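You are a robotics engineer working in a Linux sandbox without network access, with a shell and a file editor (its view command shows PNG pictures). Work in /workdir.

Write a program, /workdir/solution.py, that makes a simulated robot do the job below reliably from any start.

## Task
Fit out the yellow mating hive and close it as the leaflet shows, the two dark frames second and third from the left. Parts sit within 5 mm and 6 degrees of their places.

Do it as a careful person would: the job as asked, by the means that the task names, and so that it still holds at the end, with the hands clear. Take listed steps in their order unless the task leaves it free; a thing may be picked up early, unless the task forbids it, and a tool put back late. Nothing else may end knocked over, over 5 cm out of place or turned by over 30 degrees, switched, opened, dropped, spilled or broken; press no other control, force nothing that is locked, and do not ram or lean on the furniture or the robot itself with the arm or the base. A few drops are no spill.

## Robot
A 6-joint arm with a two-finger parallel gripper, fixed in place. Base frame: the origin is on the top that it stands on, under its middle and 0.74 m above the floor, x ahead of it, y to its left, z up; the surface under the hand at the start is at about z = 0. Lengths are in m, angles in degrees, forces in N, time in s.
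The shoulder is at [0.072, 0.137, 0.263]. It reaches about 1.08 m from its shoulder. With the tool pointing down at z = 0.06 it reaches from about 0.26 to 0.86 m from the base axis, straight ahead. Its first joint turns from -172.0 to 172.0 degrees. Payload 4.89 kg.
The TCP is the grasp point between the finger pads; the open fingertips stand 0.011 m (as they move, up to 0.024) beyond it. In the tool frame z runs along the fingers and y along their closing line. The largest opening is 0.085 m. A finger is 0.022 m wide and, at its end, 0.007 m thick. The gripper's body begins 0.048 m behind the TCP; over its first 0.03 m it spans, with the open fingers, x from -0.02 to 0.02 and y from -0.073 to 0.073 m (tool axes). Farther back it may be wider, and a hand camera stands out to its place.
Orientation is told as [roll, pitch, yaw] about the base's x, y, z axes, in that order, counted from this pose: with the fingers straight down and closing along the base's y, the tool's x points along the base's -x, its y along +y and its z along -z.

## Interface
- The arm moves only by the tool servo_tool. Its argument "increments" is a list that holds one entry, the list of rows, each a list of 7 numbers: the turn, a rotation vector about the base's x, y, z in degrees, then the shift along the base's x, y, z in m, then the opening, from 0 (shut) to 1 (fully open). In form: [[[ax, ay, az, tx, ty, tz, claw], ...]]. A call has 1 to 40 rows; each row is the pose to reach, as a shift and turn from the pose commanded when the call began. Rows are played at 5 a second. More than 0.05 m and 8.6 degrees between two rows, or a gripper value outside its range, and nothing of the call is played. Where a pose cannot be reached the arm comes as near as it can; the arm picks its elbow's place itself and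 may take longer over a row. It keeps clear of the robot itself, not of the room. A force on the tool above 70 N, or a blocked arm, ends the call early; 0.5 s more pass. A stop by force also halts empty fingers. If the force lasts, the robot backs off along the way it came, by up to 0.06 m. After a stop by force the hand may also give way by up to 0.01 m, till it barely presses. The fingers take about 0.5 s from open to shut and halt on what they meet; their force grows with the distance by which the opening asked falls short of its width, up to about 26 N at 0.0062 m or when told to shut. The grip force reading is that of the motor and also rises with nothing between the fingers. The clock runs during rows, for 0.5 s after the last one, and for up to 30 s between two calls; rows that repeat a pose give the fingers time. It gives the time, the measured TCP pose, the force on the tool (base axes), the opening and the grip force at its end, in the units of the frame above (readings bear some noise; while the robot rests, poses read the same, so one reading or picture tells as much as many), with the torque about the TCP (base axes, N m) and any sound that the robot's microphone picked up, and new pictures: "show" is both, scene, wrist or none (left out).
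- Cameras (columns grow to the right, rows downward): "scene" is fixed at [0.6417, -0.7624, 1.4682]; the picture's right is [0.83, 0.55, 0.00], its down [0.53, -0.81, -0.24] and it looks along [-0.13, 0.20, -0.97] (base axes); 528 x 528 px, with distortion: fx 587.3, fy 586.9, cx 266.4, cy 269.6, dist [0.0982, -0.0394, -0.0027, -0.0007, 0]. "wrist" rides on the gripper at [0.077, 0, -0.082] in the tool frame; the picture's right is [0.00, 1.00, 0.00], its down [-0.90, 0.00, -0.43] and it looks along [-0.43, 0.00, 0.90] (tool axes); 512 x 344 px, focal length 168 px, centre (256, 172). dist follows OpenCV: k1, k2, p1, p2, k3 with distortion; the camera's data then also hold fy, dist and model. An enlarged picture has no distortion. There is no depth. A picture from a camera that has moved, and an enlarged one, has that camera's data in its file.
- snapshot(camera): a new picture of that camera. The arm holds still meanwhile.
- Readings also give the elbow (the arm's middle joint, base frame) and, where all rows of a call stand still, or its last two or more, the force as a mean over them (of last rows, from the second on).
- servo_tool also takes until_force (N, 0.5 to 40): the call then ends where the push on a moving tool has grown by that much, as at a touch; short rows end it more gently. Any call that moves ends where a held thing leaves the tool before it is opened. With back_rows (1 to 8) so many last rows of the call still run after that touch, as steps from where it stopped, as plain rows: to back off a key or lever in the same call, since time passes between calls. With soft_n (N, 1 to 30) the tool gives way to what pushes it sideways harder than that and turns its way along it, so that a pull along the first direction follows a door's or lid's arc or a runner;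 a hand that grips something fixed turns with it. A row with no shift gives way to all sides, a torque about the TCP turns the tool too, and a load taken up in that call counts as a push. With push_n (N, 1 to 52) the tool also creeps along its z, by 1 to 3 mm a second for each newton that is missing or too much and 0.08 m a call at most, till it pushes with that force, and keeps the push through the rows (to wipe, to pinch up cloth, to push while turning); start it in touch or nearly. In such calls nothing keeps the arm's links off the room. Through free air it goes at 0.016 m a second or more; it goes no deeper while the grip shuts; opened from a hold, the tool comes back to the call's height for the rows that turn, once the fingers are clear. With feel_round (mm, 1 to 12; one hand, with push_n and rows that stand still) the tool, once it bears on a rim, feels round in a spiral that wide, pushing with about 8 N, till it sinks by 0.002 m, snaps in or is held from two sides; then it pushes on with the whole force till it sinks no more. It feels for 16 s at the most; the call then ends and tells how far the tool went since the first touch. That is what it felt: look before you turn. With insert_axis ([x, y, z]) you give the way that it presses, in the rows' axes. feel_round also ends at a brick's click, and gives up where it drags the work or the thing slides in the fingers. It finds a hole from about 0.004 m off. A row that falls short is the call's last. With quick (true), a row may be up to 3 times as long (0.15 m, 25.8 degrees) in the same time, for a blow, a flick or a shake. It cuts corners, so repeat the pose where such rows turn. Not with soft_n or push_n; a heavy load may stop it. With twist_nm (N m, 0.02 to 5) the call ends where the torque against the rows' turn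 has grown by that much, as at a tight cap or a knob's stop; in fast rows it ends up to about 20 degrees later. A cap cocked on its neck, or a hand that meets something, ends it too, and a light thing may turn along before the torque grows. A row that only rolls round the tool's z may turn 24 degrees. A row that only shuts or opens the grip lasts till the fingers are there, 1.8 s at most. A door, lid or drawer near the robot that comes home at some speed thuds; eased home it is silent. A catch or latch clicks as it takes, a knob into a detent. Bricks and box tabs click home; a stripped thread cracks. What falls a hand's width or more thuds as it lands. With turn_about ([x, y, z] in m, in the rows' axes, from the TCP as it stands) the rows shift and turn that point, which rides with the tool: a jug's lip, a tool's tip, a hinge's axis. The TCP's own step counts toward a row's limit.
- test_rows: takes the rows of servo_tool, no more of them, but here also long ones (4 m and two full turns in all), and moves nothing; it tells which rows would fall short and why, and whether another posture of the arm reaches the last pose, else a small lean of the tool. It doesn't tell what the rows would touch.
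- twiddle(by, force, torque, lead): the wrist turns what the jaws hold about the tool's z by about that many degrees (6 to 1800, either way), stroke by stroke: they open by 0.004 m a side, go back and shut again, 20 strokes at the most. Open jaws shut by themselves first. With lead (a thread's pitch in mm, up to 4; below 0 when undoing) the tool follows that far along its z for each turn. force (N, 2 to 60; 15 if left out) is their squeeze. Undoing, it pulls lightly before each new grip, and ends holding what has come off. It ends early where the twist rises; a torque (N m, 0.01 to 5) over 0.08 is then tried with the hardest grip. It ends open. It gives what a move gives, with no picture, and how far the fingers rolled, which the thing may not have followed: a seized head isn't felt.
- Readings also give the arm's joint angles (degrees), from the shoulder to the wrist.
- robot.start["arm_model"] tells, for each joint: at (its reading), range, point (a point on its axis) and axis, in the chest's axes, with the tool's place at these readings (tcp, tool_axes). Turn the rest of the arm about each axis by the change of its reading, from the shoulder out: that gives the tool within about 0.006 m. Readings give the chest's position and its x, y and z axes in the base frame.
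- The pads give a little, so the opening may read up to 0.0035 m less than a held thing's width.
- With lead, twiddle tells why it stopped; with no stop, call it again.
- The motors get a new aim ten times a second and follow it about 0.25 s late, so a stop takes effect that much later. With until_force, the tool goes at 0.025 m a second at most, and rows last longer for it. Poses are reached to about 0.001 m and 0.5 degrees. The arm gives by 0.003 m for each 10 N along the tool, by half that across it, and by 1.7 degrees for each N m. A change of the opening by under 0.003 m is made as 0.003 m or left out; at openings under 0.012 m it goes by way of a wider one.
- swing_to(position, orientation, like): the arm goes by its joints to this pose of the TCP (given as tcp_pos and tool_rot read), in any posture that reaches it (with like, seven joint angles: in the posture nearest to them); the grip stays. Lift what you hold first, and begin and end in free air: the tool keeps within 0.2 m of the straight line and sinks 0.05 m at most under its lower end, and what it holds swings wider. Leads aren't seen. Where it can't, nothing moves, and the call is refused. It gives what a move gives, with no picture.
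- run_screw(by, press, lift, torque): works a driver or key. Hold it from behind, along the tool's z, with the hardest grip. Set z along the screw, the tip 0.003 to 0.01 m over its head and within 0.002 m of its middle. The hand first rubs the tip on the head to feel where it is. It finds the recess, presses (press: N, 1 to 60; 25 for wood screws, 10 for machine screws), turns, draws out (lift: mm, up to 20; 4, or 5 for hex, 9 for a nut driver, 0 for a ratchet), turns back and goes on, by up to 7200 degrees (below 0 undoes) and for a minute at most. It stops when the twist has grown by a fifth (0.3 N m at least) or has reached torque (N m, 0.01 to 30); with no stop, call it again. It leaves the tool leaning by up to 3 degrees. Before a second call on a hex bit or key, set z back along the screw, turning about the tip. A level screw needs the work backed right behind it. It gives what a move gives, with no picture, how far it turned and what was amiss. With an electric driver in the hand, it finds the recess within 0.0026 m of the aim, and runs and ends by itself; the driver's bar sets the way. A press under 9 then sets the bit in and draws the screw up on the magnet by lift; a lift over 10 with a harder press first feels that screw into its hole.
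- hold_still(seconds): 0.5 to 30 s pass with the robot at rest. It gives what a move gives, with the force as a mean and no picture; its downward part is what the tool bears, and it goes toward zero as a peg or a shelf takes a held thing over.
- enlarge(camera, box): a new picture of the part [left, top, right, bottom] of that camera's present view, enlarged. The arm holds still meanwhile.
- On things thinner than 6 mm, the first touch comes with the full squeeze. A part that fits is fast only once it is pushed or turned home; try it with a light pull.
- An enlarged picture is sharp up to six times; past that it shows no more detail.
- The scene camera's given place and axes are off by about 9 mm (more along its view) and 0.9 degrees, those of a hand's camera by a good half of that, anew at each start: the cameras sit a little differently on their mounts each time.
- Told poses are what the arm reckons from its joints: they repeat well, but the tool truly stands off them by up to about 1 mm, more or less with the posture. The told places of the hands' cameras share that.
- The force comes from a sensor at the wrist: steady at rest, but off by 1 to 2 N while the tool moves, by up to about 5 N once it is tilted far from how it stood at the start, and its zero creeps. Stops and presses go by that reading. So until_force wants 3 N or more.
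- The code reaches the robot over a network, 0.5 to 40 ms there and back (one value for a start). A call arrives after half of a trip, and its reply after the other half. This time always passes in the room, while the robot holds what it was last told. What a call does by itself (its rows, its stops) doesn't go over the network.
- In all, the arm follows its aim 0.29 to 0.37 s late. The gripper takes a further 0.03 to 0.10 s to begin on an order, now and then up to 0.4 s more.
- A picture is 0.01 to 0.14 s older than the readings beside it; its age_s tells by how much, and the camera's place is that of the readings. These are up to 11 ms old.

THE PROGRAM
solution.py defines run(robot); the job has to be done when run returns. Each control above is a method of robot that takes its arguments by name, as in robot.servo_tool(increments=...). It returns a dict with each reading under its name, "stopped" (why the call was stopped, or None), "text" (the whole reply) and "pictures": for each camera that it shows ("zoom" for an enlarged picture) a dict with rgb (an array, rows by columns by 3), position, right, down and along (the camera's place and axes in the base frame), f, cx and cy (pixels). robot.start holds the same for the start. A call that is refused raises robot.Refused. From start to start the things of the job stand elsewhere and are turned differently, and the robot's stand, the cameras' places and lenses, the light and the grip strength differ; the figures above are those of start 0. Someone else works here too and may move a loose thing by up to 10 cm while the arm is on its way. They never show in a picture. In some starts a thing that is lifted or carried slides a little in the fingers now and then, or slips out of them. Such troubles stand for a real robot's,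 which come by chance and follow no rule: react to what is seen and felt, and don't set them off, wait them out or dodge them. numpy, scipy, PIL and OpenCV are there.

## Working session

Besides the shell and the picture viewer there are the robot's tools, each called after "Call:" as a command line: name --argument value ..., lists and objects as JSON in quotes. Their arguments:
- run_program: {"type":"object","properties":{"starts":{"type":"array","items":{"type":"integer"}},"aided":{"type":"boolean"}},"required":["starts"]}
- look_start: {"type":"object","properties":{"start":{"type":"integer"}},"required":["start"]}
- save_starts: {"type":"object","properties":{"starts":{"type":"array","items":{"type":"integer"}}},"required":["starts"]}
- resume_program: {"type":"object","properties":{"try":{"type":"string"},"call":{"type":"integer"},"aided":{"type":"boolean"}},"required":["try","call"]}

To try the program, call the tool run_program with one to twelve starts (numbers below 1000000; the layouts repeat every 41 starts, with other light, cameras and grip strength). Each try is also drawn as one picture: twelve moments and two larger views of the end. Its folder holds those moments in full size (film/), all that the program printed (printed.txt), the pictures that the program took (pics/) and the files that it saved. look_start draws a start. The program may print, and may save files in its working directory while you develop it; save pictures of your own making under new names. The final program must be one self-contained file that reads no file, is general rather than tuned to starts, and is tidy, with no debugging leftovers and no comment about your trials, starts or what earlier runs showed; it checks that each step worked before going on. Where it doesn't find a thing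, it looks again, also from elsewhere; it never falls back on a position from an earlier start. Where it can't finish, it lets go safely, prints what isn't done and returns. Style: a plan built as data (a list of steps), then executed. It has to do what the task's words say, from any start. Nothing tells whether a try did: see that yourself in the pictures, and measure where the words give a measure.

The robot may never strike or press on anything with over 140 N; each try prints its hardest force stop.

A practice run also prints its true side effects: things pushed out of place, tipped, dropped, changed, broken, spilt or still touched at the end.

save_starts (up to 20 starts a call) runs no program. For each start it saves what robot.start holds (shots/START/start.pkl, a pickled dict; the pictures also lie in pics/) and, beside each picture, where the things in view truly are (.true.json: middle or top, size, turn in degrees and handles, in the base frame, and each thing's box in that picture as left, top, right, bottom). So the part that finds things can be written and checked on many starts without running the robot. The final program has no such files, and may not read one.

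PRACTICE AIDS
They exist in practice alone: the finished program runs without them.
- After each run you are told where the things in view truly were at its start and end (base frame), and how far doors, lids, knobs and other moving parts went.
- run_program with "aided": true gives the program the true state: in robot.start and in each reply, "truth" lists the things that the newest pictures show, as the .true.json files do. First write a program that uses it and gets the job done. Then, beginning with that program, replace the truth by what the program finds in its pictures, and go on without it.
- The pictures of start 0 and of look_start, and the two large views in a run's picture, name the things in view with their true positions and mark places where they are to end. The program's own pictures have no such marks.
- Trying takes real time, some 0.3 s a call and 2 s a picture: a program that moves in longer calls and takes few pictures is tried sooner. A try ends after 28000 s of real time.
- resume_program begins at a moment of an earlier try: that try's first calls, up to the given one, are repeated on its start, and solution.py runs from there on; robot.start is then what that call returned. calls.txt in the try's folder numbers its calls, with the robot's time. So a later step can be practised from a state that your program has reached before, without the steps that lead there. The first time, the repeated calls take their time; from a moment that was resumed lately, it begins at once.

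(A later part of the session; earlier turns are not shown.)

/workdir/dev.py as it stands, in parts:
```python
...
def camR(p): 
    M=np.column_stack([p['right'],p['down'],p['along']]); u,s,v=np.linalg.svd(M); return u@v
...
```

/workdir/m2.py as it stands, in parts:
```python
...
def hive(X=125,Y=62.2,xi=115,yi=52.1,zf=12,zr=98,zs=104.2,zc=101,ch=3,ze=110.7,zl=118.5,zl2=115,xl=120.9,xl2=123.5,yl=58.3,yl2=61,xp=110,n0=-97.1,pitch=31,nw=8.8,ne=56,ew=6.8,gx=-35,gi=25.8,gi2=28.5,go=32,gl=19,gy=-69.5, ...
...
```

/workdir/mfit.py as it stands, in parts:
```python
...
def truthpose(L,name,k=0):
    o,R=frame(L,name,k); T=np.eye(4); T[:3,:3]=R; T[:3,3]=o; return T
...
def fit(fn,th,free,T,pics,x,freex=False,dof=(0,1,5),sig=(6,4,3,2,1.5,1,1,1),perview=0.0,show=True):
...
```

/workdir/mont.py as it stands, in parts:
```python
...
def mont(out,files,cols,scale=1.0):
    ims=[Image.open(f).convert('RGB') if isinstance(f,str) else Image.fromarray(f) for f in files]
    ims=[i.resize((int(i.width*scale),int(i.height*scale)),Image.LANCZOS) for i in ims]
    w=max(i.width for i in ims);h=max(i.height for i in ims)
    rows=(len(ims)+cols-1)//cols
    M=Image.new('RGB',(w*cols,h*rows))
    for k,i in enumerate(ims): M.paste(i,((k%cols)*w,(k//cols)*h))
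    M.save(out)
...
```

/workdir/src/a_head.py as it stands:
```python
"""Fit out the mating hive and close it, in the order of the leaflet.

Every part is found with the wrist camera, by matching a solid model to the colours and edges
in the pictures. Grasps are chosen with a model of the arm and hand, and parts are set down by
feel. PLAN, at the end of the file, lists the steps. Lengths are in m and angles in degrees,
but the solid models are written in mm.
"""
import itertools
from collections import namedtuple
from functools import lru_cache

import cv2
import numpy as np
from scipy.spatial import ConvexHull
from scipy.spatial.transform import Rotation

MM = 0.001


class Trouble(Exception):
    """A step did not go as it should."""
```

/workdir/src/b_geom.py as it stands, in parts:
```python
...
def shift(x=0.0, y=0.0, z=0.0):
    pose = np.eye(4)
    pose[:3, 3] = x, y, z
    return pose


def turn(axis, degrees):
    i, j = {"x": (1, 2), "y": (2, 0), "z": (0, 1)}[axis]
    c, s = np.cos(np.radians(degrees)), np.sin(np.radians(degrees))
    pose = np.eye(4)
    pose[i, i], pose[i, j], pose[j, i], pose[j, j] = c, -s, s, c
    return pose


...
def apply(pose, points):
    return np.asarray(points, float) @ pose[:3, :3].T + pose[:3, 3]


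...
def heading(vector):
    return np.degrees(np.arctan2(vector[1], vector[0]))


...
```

```bash
cd /workdir && cat dev.py mfit.py mont.py && cat exp/e4.py && ls runs runs/007_start0 && cat shots/0/pics/000_scene.true.json | head -c 6000
```

```text
import numpy as np, pickle, cv2, sys
from scipy.spatial.transform import Rotation as Rot
from scipy.optimize import least_squares
sys.path.insert(0,'/workdir/exp')
from base import *
def camR(p): 
    M=np.column_stack([p['right'],p['down'],p['along']]); u,s,v=np.linalg.svd(M); return u@v
def corr(p,x):
    R=camR(p); return np.array(p['position'])+R@x[:3], R@Rot.from_rotvec(x[3:6]).as_matrix()
def proj(p,x,P):
    c,R=corr(p,x); d=(np.atleast_2d(P)-c)@R
    return np.column_stack([p['cx']+p['f']*d[:,0]/d[:,2],p['cy']+p['f']*d[:,1]/d[:,2]])-0.5
def rays(p,x,uv):
    c,R=corr(p,x); uv=np.atleast_2d(uv)+0.5
    d=np.column_stack([(uv[:,0]-p['cx'])/p['f'],(uv[:,1]-p['cy'])/p['f'],np.ones(len(uv))])@R.T
    return c,d/np.linalg.norm(d,axis=1)[:,None]
def calib(pics):
    sift=cv2.SIFT_create(1500,contrastThreshold=0.015)
    F=[sift.detectAndCompute(cv2.cvtColor(p['rgb'],cv2.COLOR_RGB2GRAY),None) for p in pics]
    bf=cv2.BFMatcher(); M=[]
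    def gap(i,j,a,b,x):
        c1,d1=rays(pics[i],x,a); c2,d2=rays(pics[j],x,b); n=np.cross(d1,d2); nn=np.linalg.norm(n,axis=1)
        t=np.einsum('ij,ij->i',np.cross(c2-c1,d2),n)/nn**2
        return (n@(c2-c1))/nn, c1+d1*t[:,None], t
    for i in range(len(pics)):
        for j in range(i):
            if F[i][1] is None or F[j][1] is None or len(F[j][0])<3: continue
            if np.linalg.norm(pics[i]['position']-pics[j]['position'])<0.03: continue
            m=[a for a,b in bf.knnMatch(F[i][1],F[j][1],k=2) if a.distance<0.7*b.distance]
            if len(m)<6: continue
            a=np.array([F[i][0][k.queryIdx].pt for k in m]); b=np.array([F[j][0][k.trainIdx].pt for k in m])
            g,P,t=gap(i,j,a,b,np.zeros(6)); ok=(abs(g)<0.02)&(P[:,2]>-0.03)&(P[:,2]<0.15)&(t>0.1)
            if ok.sum()>=6: M.append((i,j,a[ok],b[ok]))
    x=np.zeros(6)
    for fs in [0.003,0.001,0.0004]:
        r=least_squares(lambda x:np.concatenate([gap(*m,x)[0] for m in M]),x,loss='cauchy',f_scale=fs,x_scale=[1,1,1,3,3,3]); x=r.x
    g=r.fun; print(len(M),len(g),'median gap mm',np.median(abs(g))*1e3,x[:3]*1e3,np.degrees(x[3:]))
    Z=np.concatenate([gap(*m,x)[1][:,2] for m in M]); print('table z',np.median(Z[abs(Z)<0.004]),np.median(Z[abs(Z-0.008)<0.003]))
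    return x
def ortho(p,x,o,R,axis,val,r1,r2,k=4,tick=10):
    """rectify onto plane axis=val (mm) of frame (o,R); r1,r2 ranges (mm) of the two other axes; k px per mm"""
    a,b=[i for i in range(3) if i!=axis]
    U,V=np.meshgrid(r1[0]+(np.arange((r1[1]-r1[0])*k)+0.5)/k,r2[1]-(np.arange((r2[1]-r2[0])*k)+0.5)/k)
    P=np.zeros((U.size,3)); P[:,a]=U.ravel(); P[:,b]=V.ravel(); P[:,axis]=val
    uv=proj(p,x,P*1e-3@R.T+o).astype(np.float32)
    im=cv2.remap(p['rgb'],uv[:,0].reshape(U.shape),uv[:,1].reshape(U.shape),cv2.INTER_CUBIC)
    im=(255*(im/255.)**0.75).astype(np.uint8)
    ov=im.copy()
    for t in range(-(-r1[0]//tick)*tick,r1[1],tick):
        u=int((t-r1[0])*k); cv2.line(ov,(u,0),(u,9999),(0,255,255),1)
    for t in range(-(-r2[0]//tick)*tick,r2[1],tick):
        v=int((r2[1]-t)*k); cv2.line(ov,(0,v),(9999,v),(0,255,255),1)
    im=cv2.addWeighted(im,0.7,ov,0.3,0)
    for t in range(-(-r1[0]//tick)*tick,r1[1],tick): cv2.putText(im,str(t),(int((t-r1[0])*k)-8,10),0,0.35,(255,0,255),1)
    for t in range(-(-r2[0]//tick)*tick,r2[1],tick): cv2.putText(im,str(t),(0,int((r2[1]-t)*k)+4),0,0.35,(255,0,255),1)
    return im
def frame(L,name,k=0):
    for l in L:
        t=[t for t in l['truth'] if t['name']==name]
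        if len(t)>k: t=t[k]; return np.array([*t['centre'][:2],t['foot_top_z'][0]]),Rz(t['yaw'])
# dev: parametric model measurement
import numpy as np, pickle, cv2
COLOUR_NAMES=['yellow','pale','wood','green','pine','red','orange','white','cork','brown','blue','dark','black','wax','table','navy','hole']
exec(open('/workdir/src/a_head.py').read()); exec(open('/workdir/src/b_geom.py').read())
from dev import camR,corr,proj,frame
def truthpose(L,name,k=0):
    o,R=frame(L,name,k); T=np.eye(4); T[:3,:3]=R; T[:3,3]=o; return T
def samples(sh,T,p,x,px=5):
    c,R=corr(p,x); o=apply(inverse(T),c); dist=np.linalg.norm(o-sh.middle)
    sp=px*dist/p['f']
    start,run=sh.edges[:,0],sh.edges[:,1]-sh.edges[:,0]
    counts=np.maximum(1,np.round(np.linalg.norm(run,axis=1)/sp)).astype(int)
    e=np.repeat(np.arange(len(run)),counts); s=np.concatenate([(np.arange(n)+.5)/n for n in counts])
    P=start[e]+run[e]*s[:,None]; t=unit(run[e])
    uv=proj(p,x,apply(T,P)); h,w=p['rgb'].shape[:2]
    ok=(uv[:,0]>4)&(uv[:,0]<w-5)&(uv[:,1]>4)&(uv[:,1]<h-5)
    P,t,e,s=P[ok],t[ok],e[ok],s[ok]
    if not len(P): return None
    ray=P-o; d=np.linalg.norm(ray,axis=1); side=unit(np.cross(ray,t))
    res=[]
    for sg in (-1,1):
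        r,f=sh.cast(o,unit(ray+sg*side*0.00008))
        adj=np.isfinite(r)&(np.abs(np.einsum('ij,ij->i',P,sh.planes[f,:3])+sh.planes[f,3])<2e-5)&(np.abs(r-d)<0.002)
        res.append((adj,r>d,f,np.isfinite(r)))
    (a1,b1,f1,h1),(a2,b2,f2,h2)=res
    ok=(a1|a2)&(a1|b1)&(a2|b2)
    same=h1&h2&(sh.colours[f1]==sh.colours[f2])&(np.einsum('ij,ij->i',sh.planes[f1,:3],sh.planes[f2,:3])>0.88)
    ok&=~same
    P,side,e,s=P[ok],side[ok],e[ok],s[ok]
    if not len(P): return None
    uv=proj(p,x,apply(T,P)); tv=unit(proj(p,x,apply(T,P+t[ok]*1e-4))-uv); n=np.column_stack([-tv[:,1],tv[:,0]])
    return e,s,uv,n
def peaks(p,uv,n,W):
    im=cv2.GaussianBlur(p['rgb'].astype(np.float32),(0,0),0.7)
    ts=np.arange(-W-1,W+1.01,0.5); tv=np.column_stack([n[:,1],-n[:,0]]); C=0
    for a in (-2,-1,0,1,2):
        Q=(uv[:,None]+ts[None,:,None]*n[:,None]+a*tv[:,None]).astype(np.float32)
        C=C+cv2.remap(im,Q[...,0],Q[...,1],cv2.INTER_CUBIC,borderMode=cv2.BORDER_REPLICATE)/5
    G=np.linalg.norm(C[:,2:]-C[:,:-2],axis=2); a,b,c=G[:,:-2],G[:,1:-1],G[:,2:]
    pk=(b>a)&(b>=c)&(b>2.5); off=ts[2:-2]+0.25*(a-c)/np.minimum(a-2*b+c,-1e-6)
    return off,np.where(pk,b/(b+10),0)
def fit(fn,th,free,T,pics,x,freex=False,dof=(0,1,5),sig=(6,4,3,2,1.5,1,1,1),perview=0.0,show=True):
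    th=dict(th); x=np.array(x); dv=np.zeros((len(pics),6))
    for sg in sig:
        sh=Shape(fn(**th)); alt=[Shape(fn(**{**th,k:th[k]+0.02})) for k in free]
        rows=[];rhs=[];ws=[];info=[]
        for vi,p in enumerate(pics):
            xv=x+dv[vi]
            S=samples(sh,T,p,xv)
            if S is None: continue
            e,s,uv,n=S; pt=lambda q:q.edges[e,0]*(1-s[:,None])+q.edges[e,1]*s[:,None]
            P=pt(sh); J=[]
            g=lambda uv2,h:np.einsum('ij,ij->i',uv2-uv,n)/h
            for q in alt: J.append(g(proj(p,xv,apply(T,pt(q))),0.02))
            for k in dof: J.append(g(proj(p,xv,apply(T@twist(np.eye(6)[k]*1e-5),P)),1e-2))
            Jx=np.array([g(proj(p,xv+np.eye(6)[k]*1e-5,apply(T,P)),1e-2) for k in range(6)]).T
            V=np.zeros((len(P),3*len(pics))); V[:,3*vi:3*vi+3]=Jx[:,:3]
            J=np.column_stack(J+[Jx*freex,V*(perview>0)])
            sv=sg*max(1,p['f']/600)
            off,r=peaks(p,uv,n,int(3*sv+1)); w=r*np.exp(-0.5*(off/sv)**2); W=w.sum(1)
            m=(w*off).sum(1)/(W+1e-9); rows.append(J); rhs.append(m); ws.append(W/(W+0.1)/max(1,p['f']/600)**2); info.append((vi,uv,n,m,W))
        J=np.vstack(rows); b=np.concatenate(rhs); w=np.concatenate(ws)
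        lam=np.r_[[0.3]*len(free),[0.01]*len(dof),[0.1]*6,[1/max(perview,1e-3)**2*10]*(3*len(pics))]
        pri=np.zeros(len(lam)); pri[-3*len(pics):]=-dv[:,:3].ravel()*1e3
        d=np.linalg.solve(J.T@(J*w[:,None])+np.diag(lam),J.T@(w*b)+lam*pri)
        for k,v in zip(free,d): th[k]+=v
        st=np.zeros(6); st[list(dof)]=d[len(free):len(free)+len(dof)]*1e-3; T=T@twist(st)
        x=x+d[len(free)+len(dof):][:6]*1e-3; dv[:,:3]+=d[-3*len(pics):].reshape(-1,3)*1e-3
    if show:
        print({k:round(float(th[k]),2) for k in free}); print('rms px',np.sqrt((w*b*b).sum()/w.sum()).round(2),'pos',np.round(T[:3,3],4),'yaw',heading(T[:3,0]).round(2),'tilt',angle_between(T[:3,2],[0,0,1]).round(1),'x',np.round(x[:3]*1e3,2),np.degrees(x[3:]).round(3),'dv',np.abs(dv).max().round(5))
    ims={}
    for vi,uv,n,m,W in info:
        im=cv2.resize(pics[vi]['rgb'],None,fx=2,fy=2,interpolation=cv2.INTER_CUBIC)
        for q,k in zip(uv,W): cv2.circle(im,tuple(np.round((q*2+0.5)*8).astype(int)),10,(0,255,255) if k>0.1 else (255,0,255),-1,cv2.LINE_AA,3)
        ims[vi]=im
    return th,T,x,ims
import sys
from PIL import Image
def mont(out,files,cols,scale=1.0):
    ims=[Image.open(f).convert('RGB') if isinstance(f,str) else Image.fromarray(f) for f in files]
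    ims=[i.resize((int(i.width*scale),int(i.height*scale)),Image.LANCZOS) for i in ims]
    w=max(i.width for i in ims);h=max(i.height for i in ims)
    rows=(len(ims)+cols-1)//cols
    M=Image.new('RGB',(w*cols,h*rows))
    for k,i in enumerate(ims): M.paste(i,((k%cols)*w,(k//cols)*h))
    M.save(out)
if __name__=='__main__':
    mont(sys.argv[1],sys.argv[4:],int(sys.argv[2]),float(sys.argv[3]))
def run(robot):
    A=Arm(robot)
    T={}
    for t in robot.start['truth']: T.setdefault(t['name'],t)
    A.log.append(dict(tag='start',pic=robot.start['pictures']['scene'],truth=robot.start['truth'],tcp=A.last['tcp_pos'],rot=A.last['tool_rot'],q=A.last['joint angles'],width=0.085))
    r=robot.enlarge(camera='scene',box=[0,0,528,528]); A.log.append(dict(A.log[0],tag='scene',pic=r['pictures']['zoom']))
    A.move([*A.p[:2],0.45])
    q=A.last['joint angles']; j1=q[0]
    if q[5]<0:
        qq=ik(A.p,A.R); A.last=robot.swing_to(position=list(map(float,A.p)),orientation=A.last['tool_rot'],like=[float(v) for v in np.insert(qq,2,0)]); print(A.last['text']); A.sync()
    for s,z,yaw,pitch in [(0.55,0.5,90,0),(0.62,0.45,90,25),(0.62,0.45,-90,15)]:
        R=rpy2R([0,pitch,j1+yaw]); w=BASE+Rz(j1)@[s,D4,0]; w[2]=z+TL
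        A.go(w+TL*R[:,2],R); A.pic('first')
    az=lambda p:np.degrees(np.arctan2(p[1],p[0]-0.06))
    h=np.array([*T['mating hive body']['centre'][:2],0.08]); a=az(h)
    for yaw,t in [(-130,25),(-45,0),(45,30),(130,15)]:
        if A.look(h,a+yaw,t,0.32): A.pic('hive',2.2)
    c=np.mean([T[n]['centre'] for n in ['hive feeder','entrance slide','queen cage','feed hole cork','crown board']],0); a=az(c)
    for yaw,t in [(70,20),(0,25),(-70,20)]:
        if A.look(c,a+yaw,t,0.42): A.pic('parts',1); A.pic('parts',2)
    for yaw,t in [(-100,25),(-50,38),(0,20),(50,38),(100,25)]:
        if A.look(T['entrance slide']['centre'],a+yaw,t,0.3): A.pic('slide',6)
    A.go(np.array([0.6,0.0,0.35]),rpy2R([0,0,0]))
    c=np.mean([T[n]['centre'] for n in ['hive roof','queen excluder']],0); a=az(c)
    for yaw,t in [(-60,10),(60,15)]:
        if A.look(c,a+yaw,t,0.42): A.pic('rack',1.7)
    A.save()
runs:
003_start0
004_start8
005_start1
005_start13
005_start15
005_start18
005_start24
005_start7
005_start8
006_start16
007_start0
007_start1
007_start11
007_start15
007_start18
007_start22
007_start25
007_start3
007_start5
007_start9

runs/007_start0:
calls.txt
film
film.png
log.pkl
pics
printed.txt
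solution.py
{"time_s": 0.0, "things": [{"name": "mating hive body", "centre": [0.46, -0.33, 0.059], "size": [0.25, 0.162, 0.118], "yaw": 0.0, "tilt": 0, "foot_top_z": [0.0, 0.119], "box": [247, 185, 361, 291]}, {"name": "pale wax frame", "centre": [0.035, -0.322, 0.06], "size": [0.016, 0.12, 0.088], "yaw": -5.0, "tilt": 0, "foot_top_z": [0.016, 0.104], "box": [143, 129, 180, 171]}, {"name": "dark comb frame", "centre": [0.215, -0.337, 0.06], "size": [0.016, 0.12, 0.088], "yaw": -5.0, "tilt": 0, "foot_top_z": [0.016, 0.104], "box": [198, 170, 233, 212]}, {"name": "dark comb frame", "centre": [0.08, -0.326, 0.06], "size": [0.016, 0.12, 0.088], "yaw": -5.0, "tilt": 0, "foot_top_z": [0.016, 0.104], "box": [157, 139, 193, 182]}, {"name": "pale wax frame", "centre": [0.17, -0.334, 0.06], "size": [0.016, 0.12, 0.088], "yaw": -5.0, "tilt": 0, "foot_top_z": [0.016, 0.104], "box": [184, 160, 220, 203]}, {"name": "pale wax frame", "centre": [0.26, -0.341, 0.06], "size": [0.016, 0.12, 0.088], "yaw": -5.0, "tilt": 0, "foot_top_z": [0.016, 0.104], "box": [212, 181, 247, 224]}, {"name": "bee candy block", "centre": [0.842, -0.551, 0.053], "size": [0.029, 0.034, 0.09], "yaw": 50.0, "tilt": 0, "foot_top_z": [0.008, 0.098], "box": [373, 397, 396, 416]}, {"name": "bee candy block", "centre": [0.85, -0.267, 0.053], "size": [0.029, 0.034, 0.09], "yaw": 89.0, "tilt": 0, "foot_top_z": [0.008, 0.098], "box": [433, 298, 461, 321]}, {"name": "entrance slide", "centre": [0.859, -0.48, 0.014], "size": [0.05, 0.028, 0.05], "yaw": 33.0, "tilt": 54, "foot_top_z": [-0.012, 0.041], "box": [390, 374, 415, 398]}, {"name": "hive feeder", "centre": [0.665, -0.348, 0.056], "size": [0.041, 0.1, 0.096], "yaw": -157.0, "tilt": 0, "foot_top_z": [0.008, 0.104], "box": [350, 273, 376, 320]}, {"name": "queen excluder",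 "centre": [0.125, -0.33, 0.057], "size": [0.012, 0.12, 0.094], "yaw": -5.0, "tilt": 0, "foot_top_z": [0.01, 0.104], "box": [171, 150, 206, 197]}, {"name": "crown board", "centre": [0.643, -0.524, 0.019], "size": [0.24, 0.115, 0.022], "yaw": -161.0, "tilt": 0, "foot_top_z": [0.008, 0.03], "box": [264, 317, 369, 387]}, {"name": "queen cage", "centre": [0.745, -0.295, 0.037], "size": [0.022, 0.022, 0.058], "yaw": 34.0, "tilt": 0, "foot_top_z": [0.008, 0.066], "box": [397, 290, 409, 301]}, {"name": "feed hole cork", "centre": [0.915, -0.357, 0.019], "size": [0.032, 0.032, 0.021], "yaw": 179.0, "tilt": 0, "foot_top_z": [0.008, 0.029], "box": [440, 350, 455, 364]}, {"name": "hive roof", "centre": [0.132, -0.506, 0.039], "size": [0.268, 0.143, 0.062], "yaw": -5.0, "tilt": 0, "foot_top_z": [0.008, 0.07], "box": [94, 180, 212, 289]}, {"name": "mating hive leaflet", "centre": [0.421, 0.024, 0.133], "size": [0.42, 0.193, 0.265], "yaw": -12.0, "tilt": 0, "foot_top_z": [0.0, 0.265], "box": [278, 13, 461, 216]}]}
```

```bash
cd /workdir && cat m1.py m2.py m3.py; python3 -c "
import pickle
from mont import mont
L=pickle.load(open('runs/007_start3/log.pkl','rb'))
print([l['tag'] for l in L])
mont('tmp/a.png',[l['pic']['rgb'] for l in L if l['tag'] not in('start',)],5,0.75)
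"
```

```text
from mfit import *
from mont import mont
L=pickle.load(open('runs/006_start16/log.pkl','rb')); x=np.load('tmp/x16.npy')
def hive(X=125,Y=62,xi=115,yi=52,zf=12,zr=98,zs=104.5,zc=101.5,ch=3,ze=111,zl=118.5,xl=121.5,yl=59,xp=110,n0=-98.5,pitch=31.4,nw=8.8,ne=56,ew=6.8,gx=-35,gi=26,go=30.5,gl=20,gy=-69.5,gf=-73.5,gz=46,lw=45,ly=-100,lz=12):
    s=[box('wood',(-X,X),(-Y,Y),(0,zf)),box('wood',(gx-lw,gx+lw),(ly,-Y),(0,lz))]
    s+=[box('yellow',(-xi,xi),ys,(zf,zr)) for ys in both(yi,Y)]
    s+=[box('yellow',xs,(-Y,Y),(zf,ze)) for xs in both(xi,X)]
    s+=[box('yellow',xs,(-Y,Y),(ze,zl)) for xs in both(xl,X)]
    s+=[box('yellow',xs,ys,(zr,zl)) for xs in both(xp,X) for ys in both(yl,Y)]
    c=[n0+i*pitch for i in range(5)]
    spans=[(a+nw,b-nw) for a,b in zip(c,c[1:])]+[(c[4]+nw,ne-ew)]
    for ys in both(yi,Y):
        for a,b in spans: s.append(prism('pale','y',ys,[(a,zr),(b,zr),(b,zc),(b-ch,zs),(a+ch,zs),(a,zc)]))
        s.append(prism('pale','y',ys,[(ne+ew,zr),(xp,zr),(xp,zs),(ne+ew+ch,zs),(ne+ew,zc)]))
        s.append(box('pale',(-xp,c[0]-nw),ys,(zr,zc)))
    for a,b in both(gi,go): s.append(box('wood',(gx+a,gx+b),(gf,-Y),(lz,gz)))
    for a,b in both(gl,gi): s.append(box('wood',(gx+a,gx+b),(gf,gy),(lz,gz)))
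    s.append(('navy',drum('navy',[(40,-Y-0.1),(40,-Y)],60,52)[1][:,[0,2,1]]))
    return s
import inspect
dflt=lambda f:{k:v.default for k,v in inspect.signature(f).parameters.items()}
if __name__=='__main__':
    T=truthpose(L,'mating hive body')@shift(0,0.019,0)
    pics=[l['pic'] for l in L[:19]]
    th,T,x,ims=fit(hive,dflt(hive),[],T,pics,x,freex=True,sig=(4,3,2,1.5))
    th,T,x,ims=fit(hive,th,[k for k in th if k not in('X',)],T,pics,x,freex=True,perview=0.3,sig=(3,2,2,1.5,1,1,1,1))
    np.save('tmp/x16b.npy',x); np.save('tmp/T16.npy',T)
    mont('tmp/a.png',[ims[i] for i in (9,11,15,17)],2,0.85)
from mfit import *
from mont import mont
import inspect
dflt=lambda f:{k:v.default for k,v in inspect.signature(f).parameters.items()}
L=pickle.load(open('runs/006_start16/log.pkl','rb')); x=np.load('tmp/x16b.npy')
def hive(X=125,Y=62.2,xi=115,yi=52.1,zf=12,zr=98,zs=104.2,zc=101,ch=3,ze=110.7,zl=118.5,zl2=115,xl=120.9,xl2=123.5,yl=58.3,yl2=61,xp=110,n0=-97.1,pitch=31,nw=8.8,ne=56,ew=6.8,gx=-35,gi=25.8,gi2=28.5,go=32,gl=19,gy=-69.5,gy2=-71.5,gf=-73.4,gz=48,gz2=44,lw=50,ly=-100,lz=12,dx=60,dz=52):
    s=[box('wood',(-X,X),(-Y,Y),(0,zf)),box('wood',(gx-lw,gx+lw),(ly,-Y),(0,lz))]
    s+=[box('yellow',(-xi,xi),ys,(zf,zr)) for ys in both(yi,Y)]
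    s+=[box('yellow',xs,(-Y,Y),(zf,ze)) for xs in both(xi,X)]
    s+=[prism('yellow','y',(-Y,Y),[(k*a,z) for a,z in [(xl,ze),(X,ze),(X,zl),(xl2,zl),(xl,zl2)]]) for k in (-1,1)]
    s+=[prism('yellow','x',xs,[(k*a,z) for a,z in [(yl,zr),(Y,zr),(Y,zl),(yl2,zl),(yl,zl2)]]) for xs in both(xp,xl) for k in (-1,1)]
    c=[n0+i*pitch for i in range(5)]
    spans=[(a+nw,b-nw) for a,b in zip(c,c[1:])]+[(c[4]+nw,ne-ew)]
    for ys in both(yi,Y):
        for a,b in spans: s.append(prism('pale','y',ys,[(a,zr),(b,zr),(b,zc),(b-ch,zs),(a+ch,zs),(a,zc)]))
        s.append(prism('pale','y',ys,[(ne+ew,zr),(xp,zr),(xp,zs),(ne+ew+ch,zs),(ne+ew,zc)]))
        s.append(prism('pale','y',ys,[(-xp,zr),(c[0]-nw,zr),(c[0]-nw,zc),(c[0]-nw-ch,zs),(-xp,zs)]))
    for k in (-1,1):
        s.append(prism('wood','y',(gf,-Y),[(gx+k*a,z) for a,z in [(gi,lz),(go,lz),(go,gz),(gi2,gz),(gi,gz2)]]))
        s.append(prism('wood','x',(gx+k*gl,gx+k*gi),[(gf,lz),(gy,lz),(gy,gz2),(gy2,gz),(gf,gz)]))
    s.append(('navy',drum('navy',[(40,-Y-0.5),(40,-Y)],dx,dz)[1][:,[0,2,1]]))
    return s
def feeder(X=20.5,Y=50,H=66,w=2.5,hx=18,hy=5,top=96,fl=3):
    return [box('green',(-X,X),(-Y,Y),(0,fl))]+[box('green',xs,(-Y,Y),(fl,H)) for xs in both(X-w,X)]+[box('green',(-X+w,X-w),ys,(fl,H)) for ys in both(Y-w,Y)]+[box('green',(-hx,hx),(-hy,hy),(fl,top))]
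def crown(X=120,Y=57.5,t=8,hx=27,hy=8,top=22,ax=-51,ad=15,bx=92,bd=26,ay=0,by=0,h0=0):
    return [box('pale',(-X,X),(-Y,Y),(0,t)),box('brown',(h0-hx,h0+hx),(-hy,hy),(t,top)),drum('hole',[(ad,t),(ad,t+0.05)],ax,ay),drum('hole',[(bd,t),(bd,t+0.05)],bx,by)]
def roof(X=134,Y=71.5,t=48,hx=90,hy=8,top=62):
    return [box('pine',(-X,X),(-Y,Y),(0,t)),box('pale',(-hx,hx),(-hy,hy),(t,top))]
def cork(d=32,z0=8,z1=19.5,d2=29.5,top=21):
    return [drum('cork',[(d,z0),(d,z1),(d2,top)],sides=32)]
def cage(d=22,z0=44,z1=56.5,d2=19.5,top=58,D=27,zt=44):
    return [drum('orange',[(d,z0),(d,z1),(d2,top)],sides=32),drum('dark',[(D,-2),(D,zt)],sides=32)]
def candy(X=14.5,Y=17,H=90):
    return [box('white',(-X,X),(-Y,Y),(0,H))]
def slide(X=25,t=6,H=44,n=6,nh=6,kx=7,ky=28,k0=28,k1=50):
    return [box('red',(-X,X),(-t,0),(nh,H))]+[box('red',xs,(-t,0),(0,nh)) for xs in both(n,X)]+[box('red',(-kx,kx),(-ky,-t),(k0,k1))]
if __name__=='__main__':
    T=np.load('tmp/T16.npy'); pics=[l['pic'] for l in L[:19]]; th=dflt(hive)
    th,T,x,ims=fit(hive,th,[],T,pics,x,freex=True,dof=(0,1,2,5),sig=(2,1.5))
    th,T,x,ims=fit(hive,th,[k for k in th if k not in('X','zr')],T,pics,x,freex=True,dof=(0,1,2,5),perview=0.3,sig=(2,1.5,1,1,1,1))
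    np.save('tmp/x16c.npy',x); np.save('tmp/T16.npy',T); O=[]
    for n,f,idx,fix,show in [('hive feeder',feeder,range(19,24),['fl'],3),('crown board',crown,range(40,45),[],2),('hive roof',roof,range(45,49),[],2),('feed hole cork',cork,[32,33,34],[],1),('queen cage',cage,range(27,32),[],1),('bee candy block',candy,range(35,40),[],3)]:
        print(n); T=truthpose(L,n)@shift(z=0.0006); pics=[L[i]['pic'] for i in idx]; th=dflt(f)
        th,T,_,ims=fit(f,th,[k for k in th if k not in fix],T,pics,x,sig=(8,6,4,3,2,1.5,1,1),perview=0.3)
        O.append(ims[show])
    mont('tmp/a.png',O,3,0.55)
from m2 import *
from dev import ortho
x=np.load('tmp/x16c.npy'); x[2]+=0.0010
O=[]
T=shift(0.818,0.221,0.014)@turn('z',-40)@turn('x',54)@shift(0,0.014,-0.025)
pics=[L[i]['pic'] for i in (24,25,26,20)]; th=dflt(slide)
best=None
for dz in (0.0,):
    t=shift(z=0.012)@T
    th,t,_,ims=fit(slide,th,[],t,pics,x,sig=(25,20,15,10,8,6,4,3),dof=range(6))
    th,t,_,ims=fit(slide,th,list(th),t,pics,x,sig=(10,8,8,6,4,3,2,1.5,1,1),dof=range(6),perview=0.2)
    print(apply(t,Shape(slide(**th)).corners)[:,2].min(), apply(t,[0,-0.014,0.025]))
O+=[ims[0],ims[1],ims[2]]
def frm(X=8,Y=60,b=12,fx=5,fy=49,H=88,eX=6,ex=1.5,ey=51,eH=94,p=45,X2=8,ry0=52,ry1=62,rz=92,rz0=82,sx=12,sz=100,px0=126,px1=138,pz=98):
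    s=[]
    for i,c in zip(range(-2,4),['pale','brown','blue','pale','brown','pale']):
        o=i*p-22.5
        if c=='blue': s+=[box(c,(o-eX,o+eX),(-Y,Y),(104-b,104)),box(c,(o-ex,o+ex),(-ey,ey),(104-eH,104-b))]
        else: s+=[box(c,(o-X,o+X),(-Y,Y),(104-b,104)),box('wax',(o-fx,o+fx),(-fy,fy),(104-H,104-b))]
    for ys in both(ry0,ry1):
        s.append(box('dark',(-px1,px1),ys,(rz0,rz)))
        for i in range(-2,3): s.append(box('dark',(i*p-sx,i*p+sx),ys,(rz,sz)))
        for xs in both(px0,px1): s.append(box('dark',xs,ys,(8,pz)))
    return s
T=shift(0.309,-0.149,0)@turn('z',46)@shift(0.0225,0,0); pics=[L[i]['pic'] for i in (45,47,49,50,51,52)]; th=dflt(frm)
th,T,_,ims=fit(frm,th,[k for k in th if k!='X2'],T,pics,x,sig=(5,4,3,2,1.5,1,1),perview=0.3,dof=(0,1,2,5))
O+=[ims[3],ims[4],ims[5]]
mont('tmp/a.png',O,3,0.6)
['start', 'scene', 'first', 'first', 'first', 'hive', 'hive', 'hive', 'hive', 'parts', 'parts', 'parts', 'parts', 'parts', 'parts', 'slide', 'slide', 'slide', 'slide', 'slide', 'rack', 'rack']
```

View /workdir/tmp/a.png

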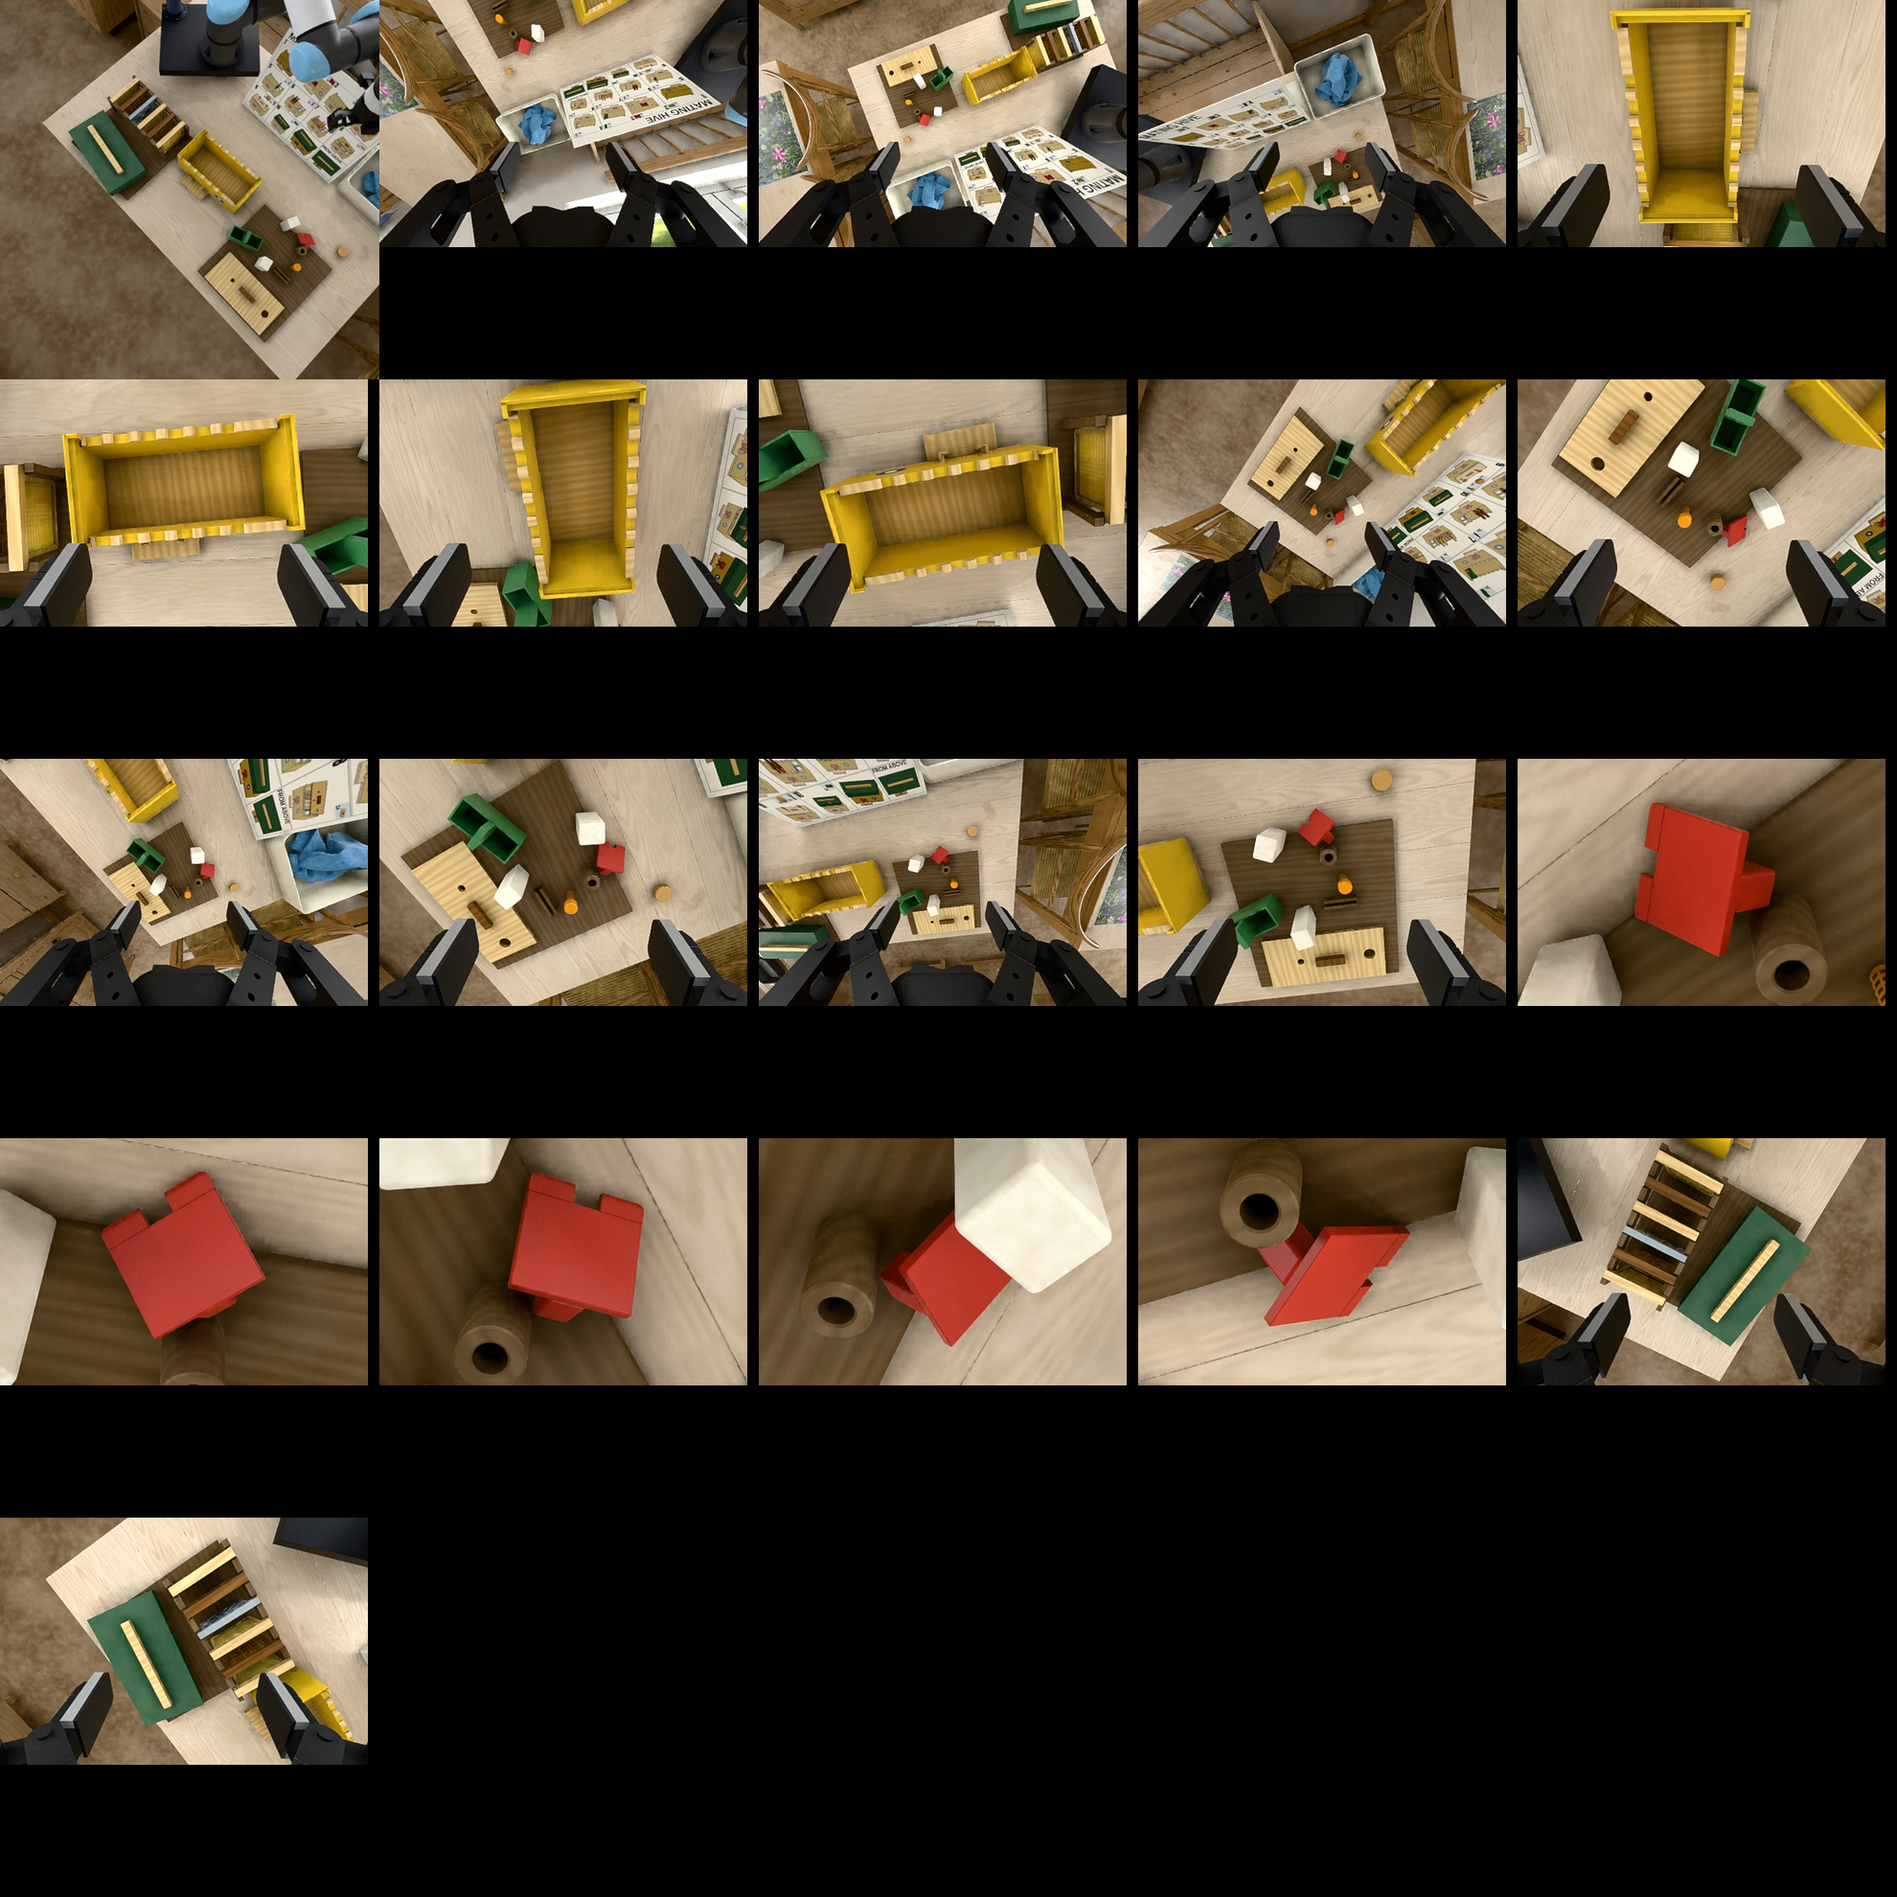

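```bash
cd /workdir && cat > m4.py <<'EOF'
from m2 import *
import os
def hv(): return hive(X=125,Y=62.4,xi=115,yi=52.1,zf=12,zr=98,zs=104.3,zc=101,ze=110.6,zl=117.8,zl2=114,xl=121.1,xl2=123.9,yl=58.5,yl2=61.5,n0=-97.1,pitch=31.06,ne=56.1,gi=25.8,gi2=28.3,go=32.1,gy=-69.4,gy2=-72,gf=-73.5,gz=48.3,gz2=45.5,dx=60.2,dz=53)
if __name__=='__main__':
  X={}
  for s in (0,1,3,5,9,11,15,18,22,25):
    L=pickle.load(open(f'runs/007_start{s}/log.pkl','rb'))
    H=[l for l in L if l['tag']=='hive']
    T=truthpose(H,'mating hive body')@shift(0,0.019,0)
    pics=[l['pic'] for l in H]
    print(s,len(pics),np.round(T[:3,3],4),heading(T[:3,0]).round(1),end=' ')
    th,T,x,ims=fit(hv,{},[],T,pics,np.zeros(6),freex=True,sig=(8,6,4,3,3,2,2,1.5,1,1))
    X[s]=(x,T)
  pickle.dump(X,open('tmp/X.pkl','wb'))
EOF
time python3 m4.py | grep -v '^{}' 
```

```text
0 4 [ 0.46  -0.311  0.   ] 0.0 {}
rms px 0.77 pos [ 0.4607 -0.3115  0.    ] yaw -1.58 tilt 0.0 x [-13.56   2.15   1.16] [0.081 2.9   1.867] dv 0.0
1 4 [6.108e-01 6.000e-04 0.000e+00] -82.0 {}
rms px 0.48 pos [0.6107 0.0021 0.    ] yaw -82.61 tilt 0.0 x [-1.31 -3.45  3.56] [-0.376 -0.802  1.447] dv 0.0
3 4 [ 0.4999 -0.0083  0.    ] 48.0 {}
rms px 0.54 pos [ 0.4992 -0.008   0.    ] yaw 47.43 tilt 0.0 x [ 0.91  3.29 -0.96] [-0.051 -0.247  0.079] dv 0.0
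5 4 [0.547  0.0912 0.    ] 25.0 {}
rms px 0.48 pos [0.5464 0.0903 0.    ] yaw 25.94 tilt 0.0 x [-6.95  1.74 -4.83] [ 0.123  0.088 -0.989] dv 0.0
9 4 [ 0.5476 -0.1479  0.    ] 105.0 {}
rms px 0.6 pos [ 0.5471 -0.1479  0.    ] yaw 105.55 tilt 0.0 x [ 2.73 -3.87 -0.05] [ 0.388 -0.077 -0.308] dv 0.0
11 4 [0.5967 0.0791 0.    ] -42.0 {}
rms px 0.48 pos [0.5974 0.0798 0.    ] yaw -42.1 tilt 0.0 x [-3.57 -4.55  1.04] [-0.522 -0.094  0.386] dv 0.0
15 4 [0.6631 0.0007 0.    ] -116.0 {}
rms px 0.6 pos [0.6626 0.0007 0.    ] yaw -116.9 tilt 0.0 x [ 3.26 -4.25  9.37] [-0.182 -0.13   0.76 ] dv 0.0
18 4 [ 0.6239 -0.0983  0.    ] -85.0 {}
rms px 0.52 pos [ 0.6245 -0.0975  0.    ] yaw -85.42 tilt 0.0 x [ 2.6   1.05 -2.42] [-0.161  0.447  0.112] dv 0.0
22 4 [ 0.6086 -0.1063  0.    ] -11.0 {}
rms px 0.81 pos [ 0.6059 -0.1067  0.    ] yaw -1.65 tilt 0.0 x [-5.84  7.26 -5.62] [ 1.6    0.279 -8.779] dv 0.0
25 4 [0.5823 0.0292 0.    ] -74.0 {}
rms px 0.5 pos [0.5827 0.0299 0.    ] yaw -74.0 tilt 0.0 x [-1.13  0.5  -9.56] [ 0.182 -0.462  0.109] dv 0.0
real	0m19.391s
user	0m35.851s
sys	0m2.062s
```

```bash
cd /workdir && cat > v1.py <<'EOF'
from mfit import *
from mont import mont
import json,glob
O=[]
for s in [1,2,4,6,8,9,10,12,14,18,20,21]:
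    S=pickle.load(open(f'shots/{s}/start.pkl','rb')); p=S['pictures']['scene']
    tr=json.load(open(glob.glob(f'shots/{s}/pics/*scene.true.json')[0]))['things']
    k=300; U,V=np.meshgrid(np.arange(420),np.arange(420)); 
    x=1.15-V/k; y=0.7-U/k
    d=(np.stack([x,y,0*x],-1).reshape(-1,3)-p['position'])@camR(p)
    uv=cv2.projectPoints(d,np.zeros(3),np.zeros(3),np.array([[p['f'],0,p['cx']],[0,p.get('fy',p['f']),p['cy']],[0,0,1]]),np.array(p.get('dist',[0]*5),float))[0].reshape(420,420,2).astype(np.float32)
    im=cv2.remap(p['rgb'],uv[...,0],uv[...,1],cv2.INTER_LINEAR)
    px=lambda q:(int((0.7-q[1])*k),int((1.15-q[0])*k))
    cv2.circle(im,px((0.06,0)),int(0.218*k),(255,0,0),1)
    for t in tr:
        if 'leaflet' in t['name']:
            T=shift(*t['centre'][:2])@turn('z',t['yaw'])
            P=apply(T,[[-.21,-.0965,0],[.21,-.0965,0],[.21,.0965,0],[-.21,.0965,0]]); cv2.polylines(im,[np.array([px(q) for q in P])],True,(0,255,255),1)
            P=apply(T,[[-.21,.04,0],[.21,.04,0]]); cv2.line(im,px(P[0]),px(P[1]),(255,0,255),2)
            print(s,t['centre'],t['yaw'],np.hypot(P[0][0]-.06,P[0][1]).round(3),S['joint angles'][0])
    cv2.putText(im,str(s),(5,20),0,0.7,(255,255,255),2)
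    O.append(im)
mont('tmp/a.png',O,4,1)
EOF
python3 v1.py
```

```text
1 [0.295, 0.257, 0.133] 49.0 0.142 27.7
2 [0.305, 0.262, 0.133] 39.0 0.171 28.8
6 [0.344, 0.315, 0.133] 39.0 0.234 9.2
8 [0.414, 0.042, 0.133] 1.0 0.163 -4.0
9 [0.304, 0.282, 0.133] 41.0 0.184 21.5
12 [0.346, 0.309, 0.133] 40.0 0.228 25.0
14 [0.325, 0.274, 0.133] 36.0 0.196 6.7
18 [0.271, 0.237, 0.133] 56.0 0.104 31.2
20 [0.287, 0.249, 0.133] 52.0 0.127 33.3
21 [0.289, 0.265, 0.133] 52.0 0.142 15.4
```

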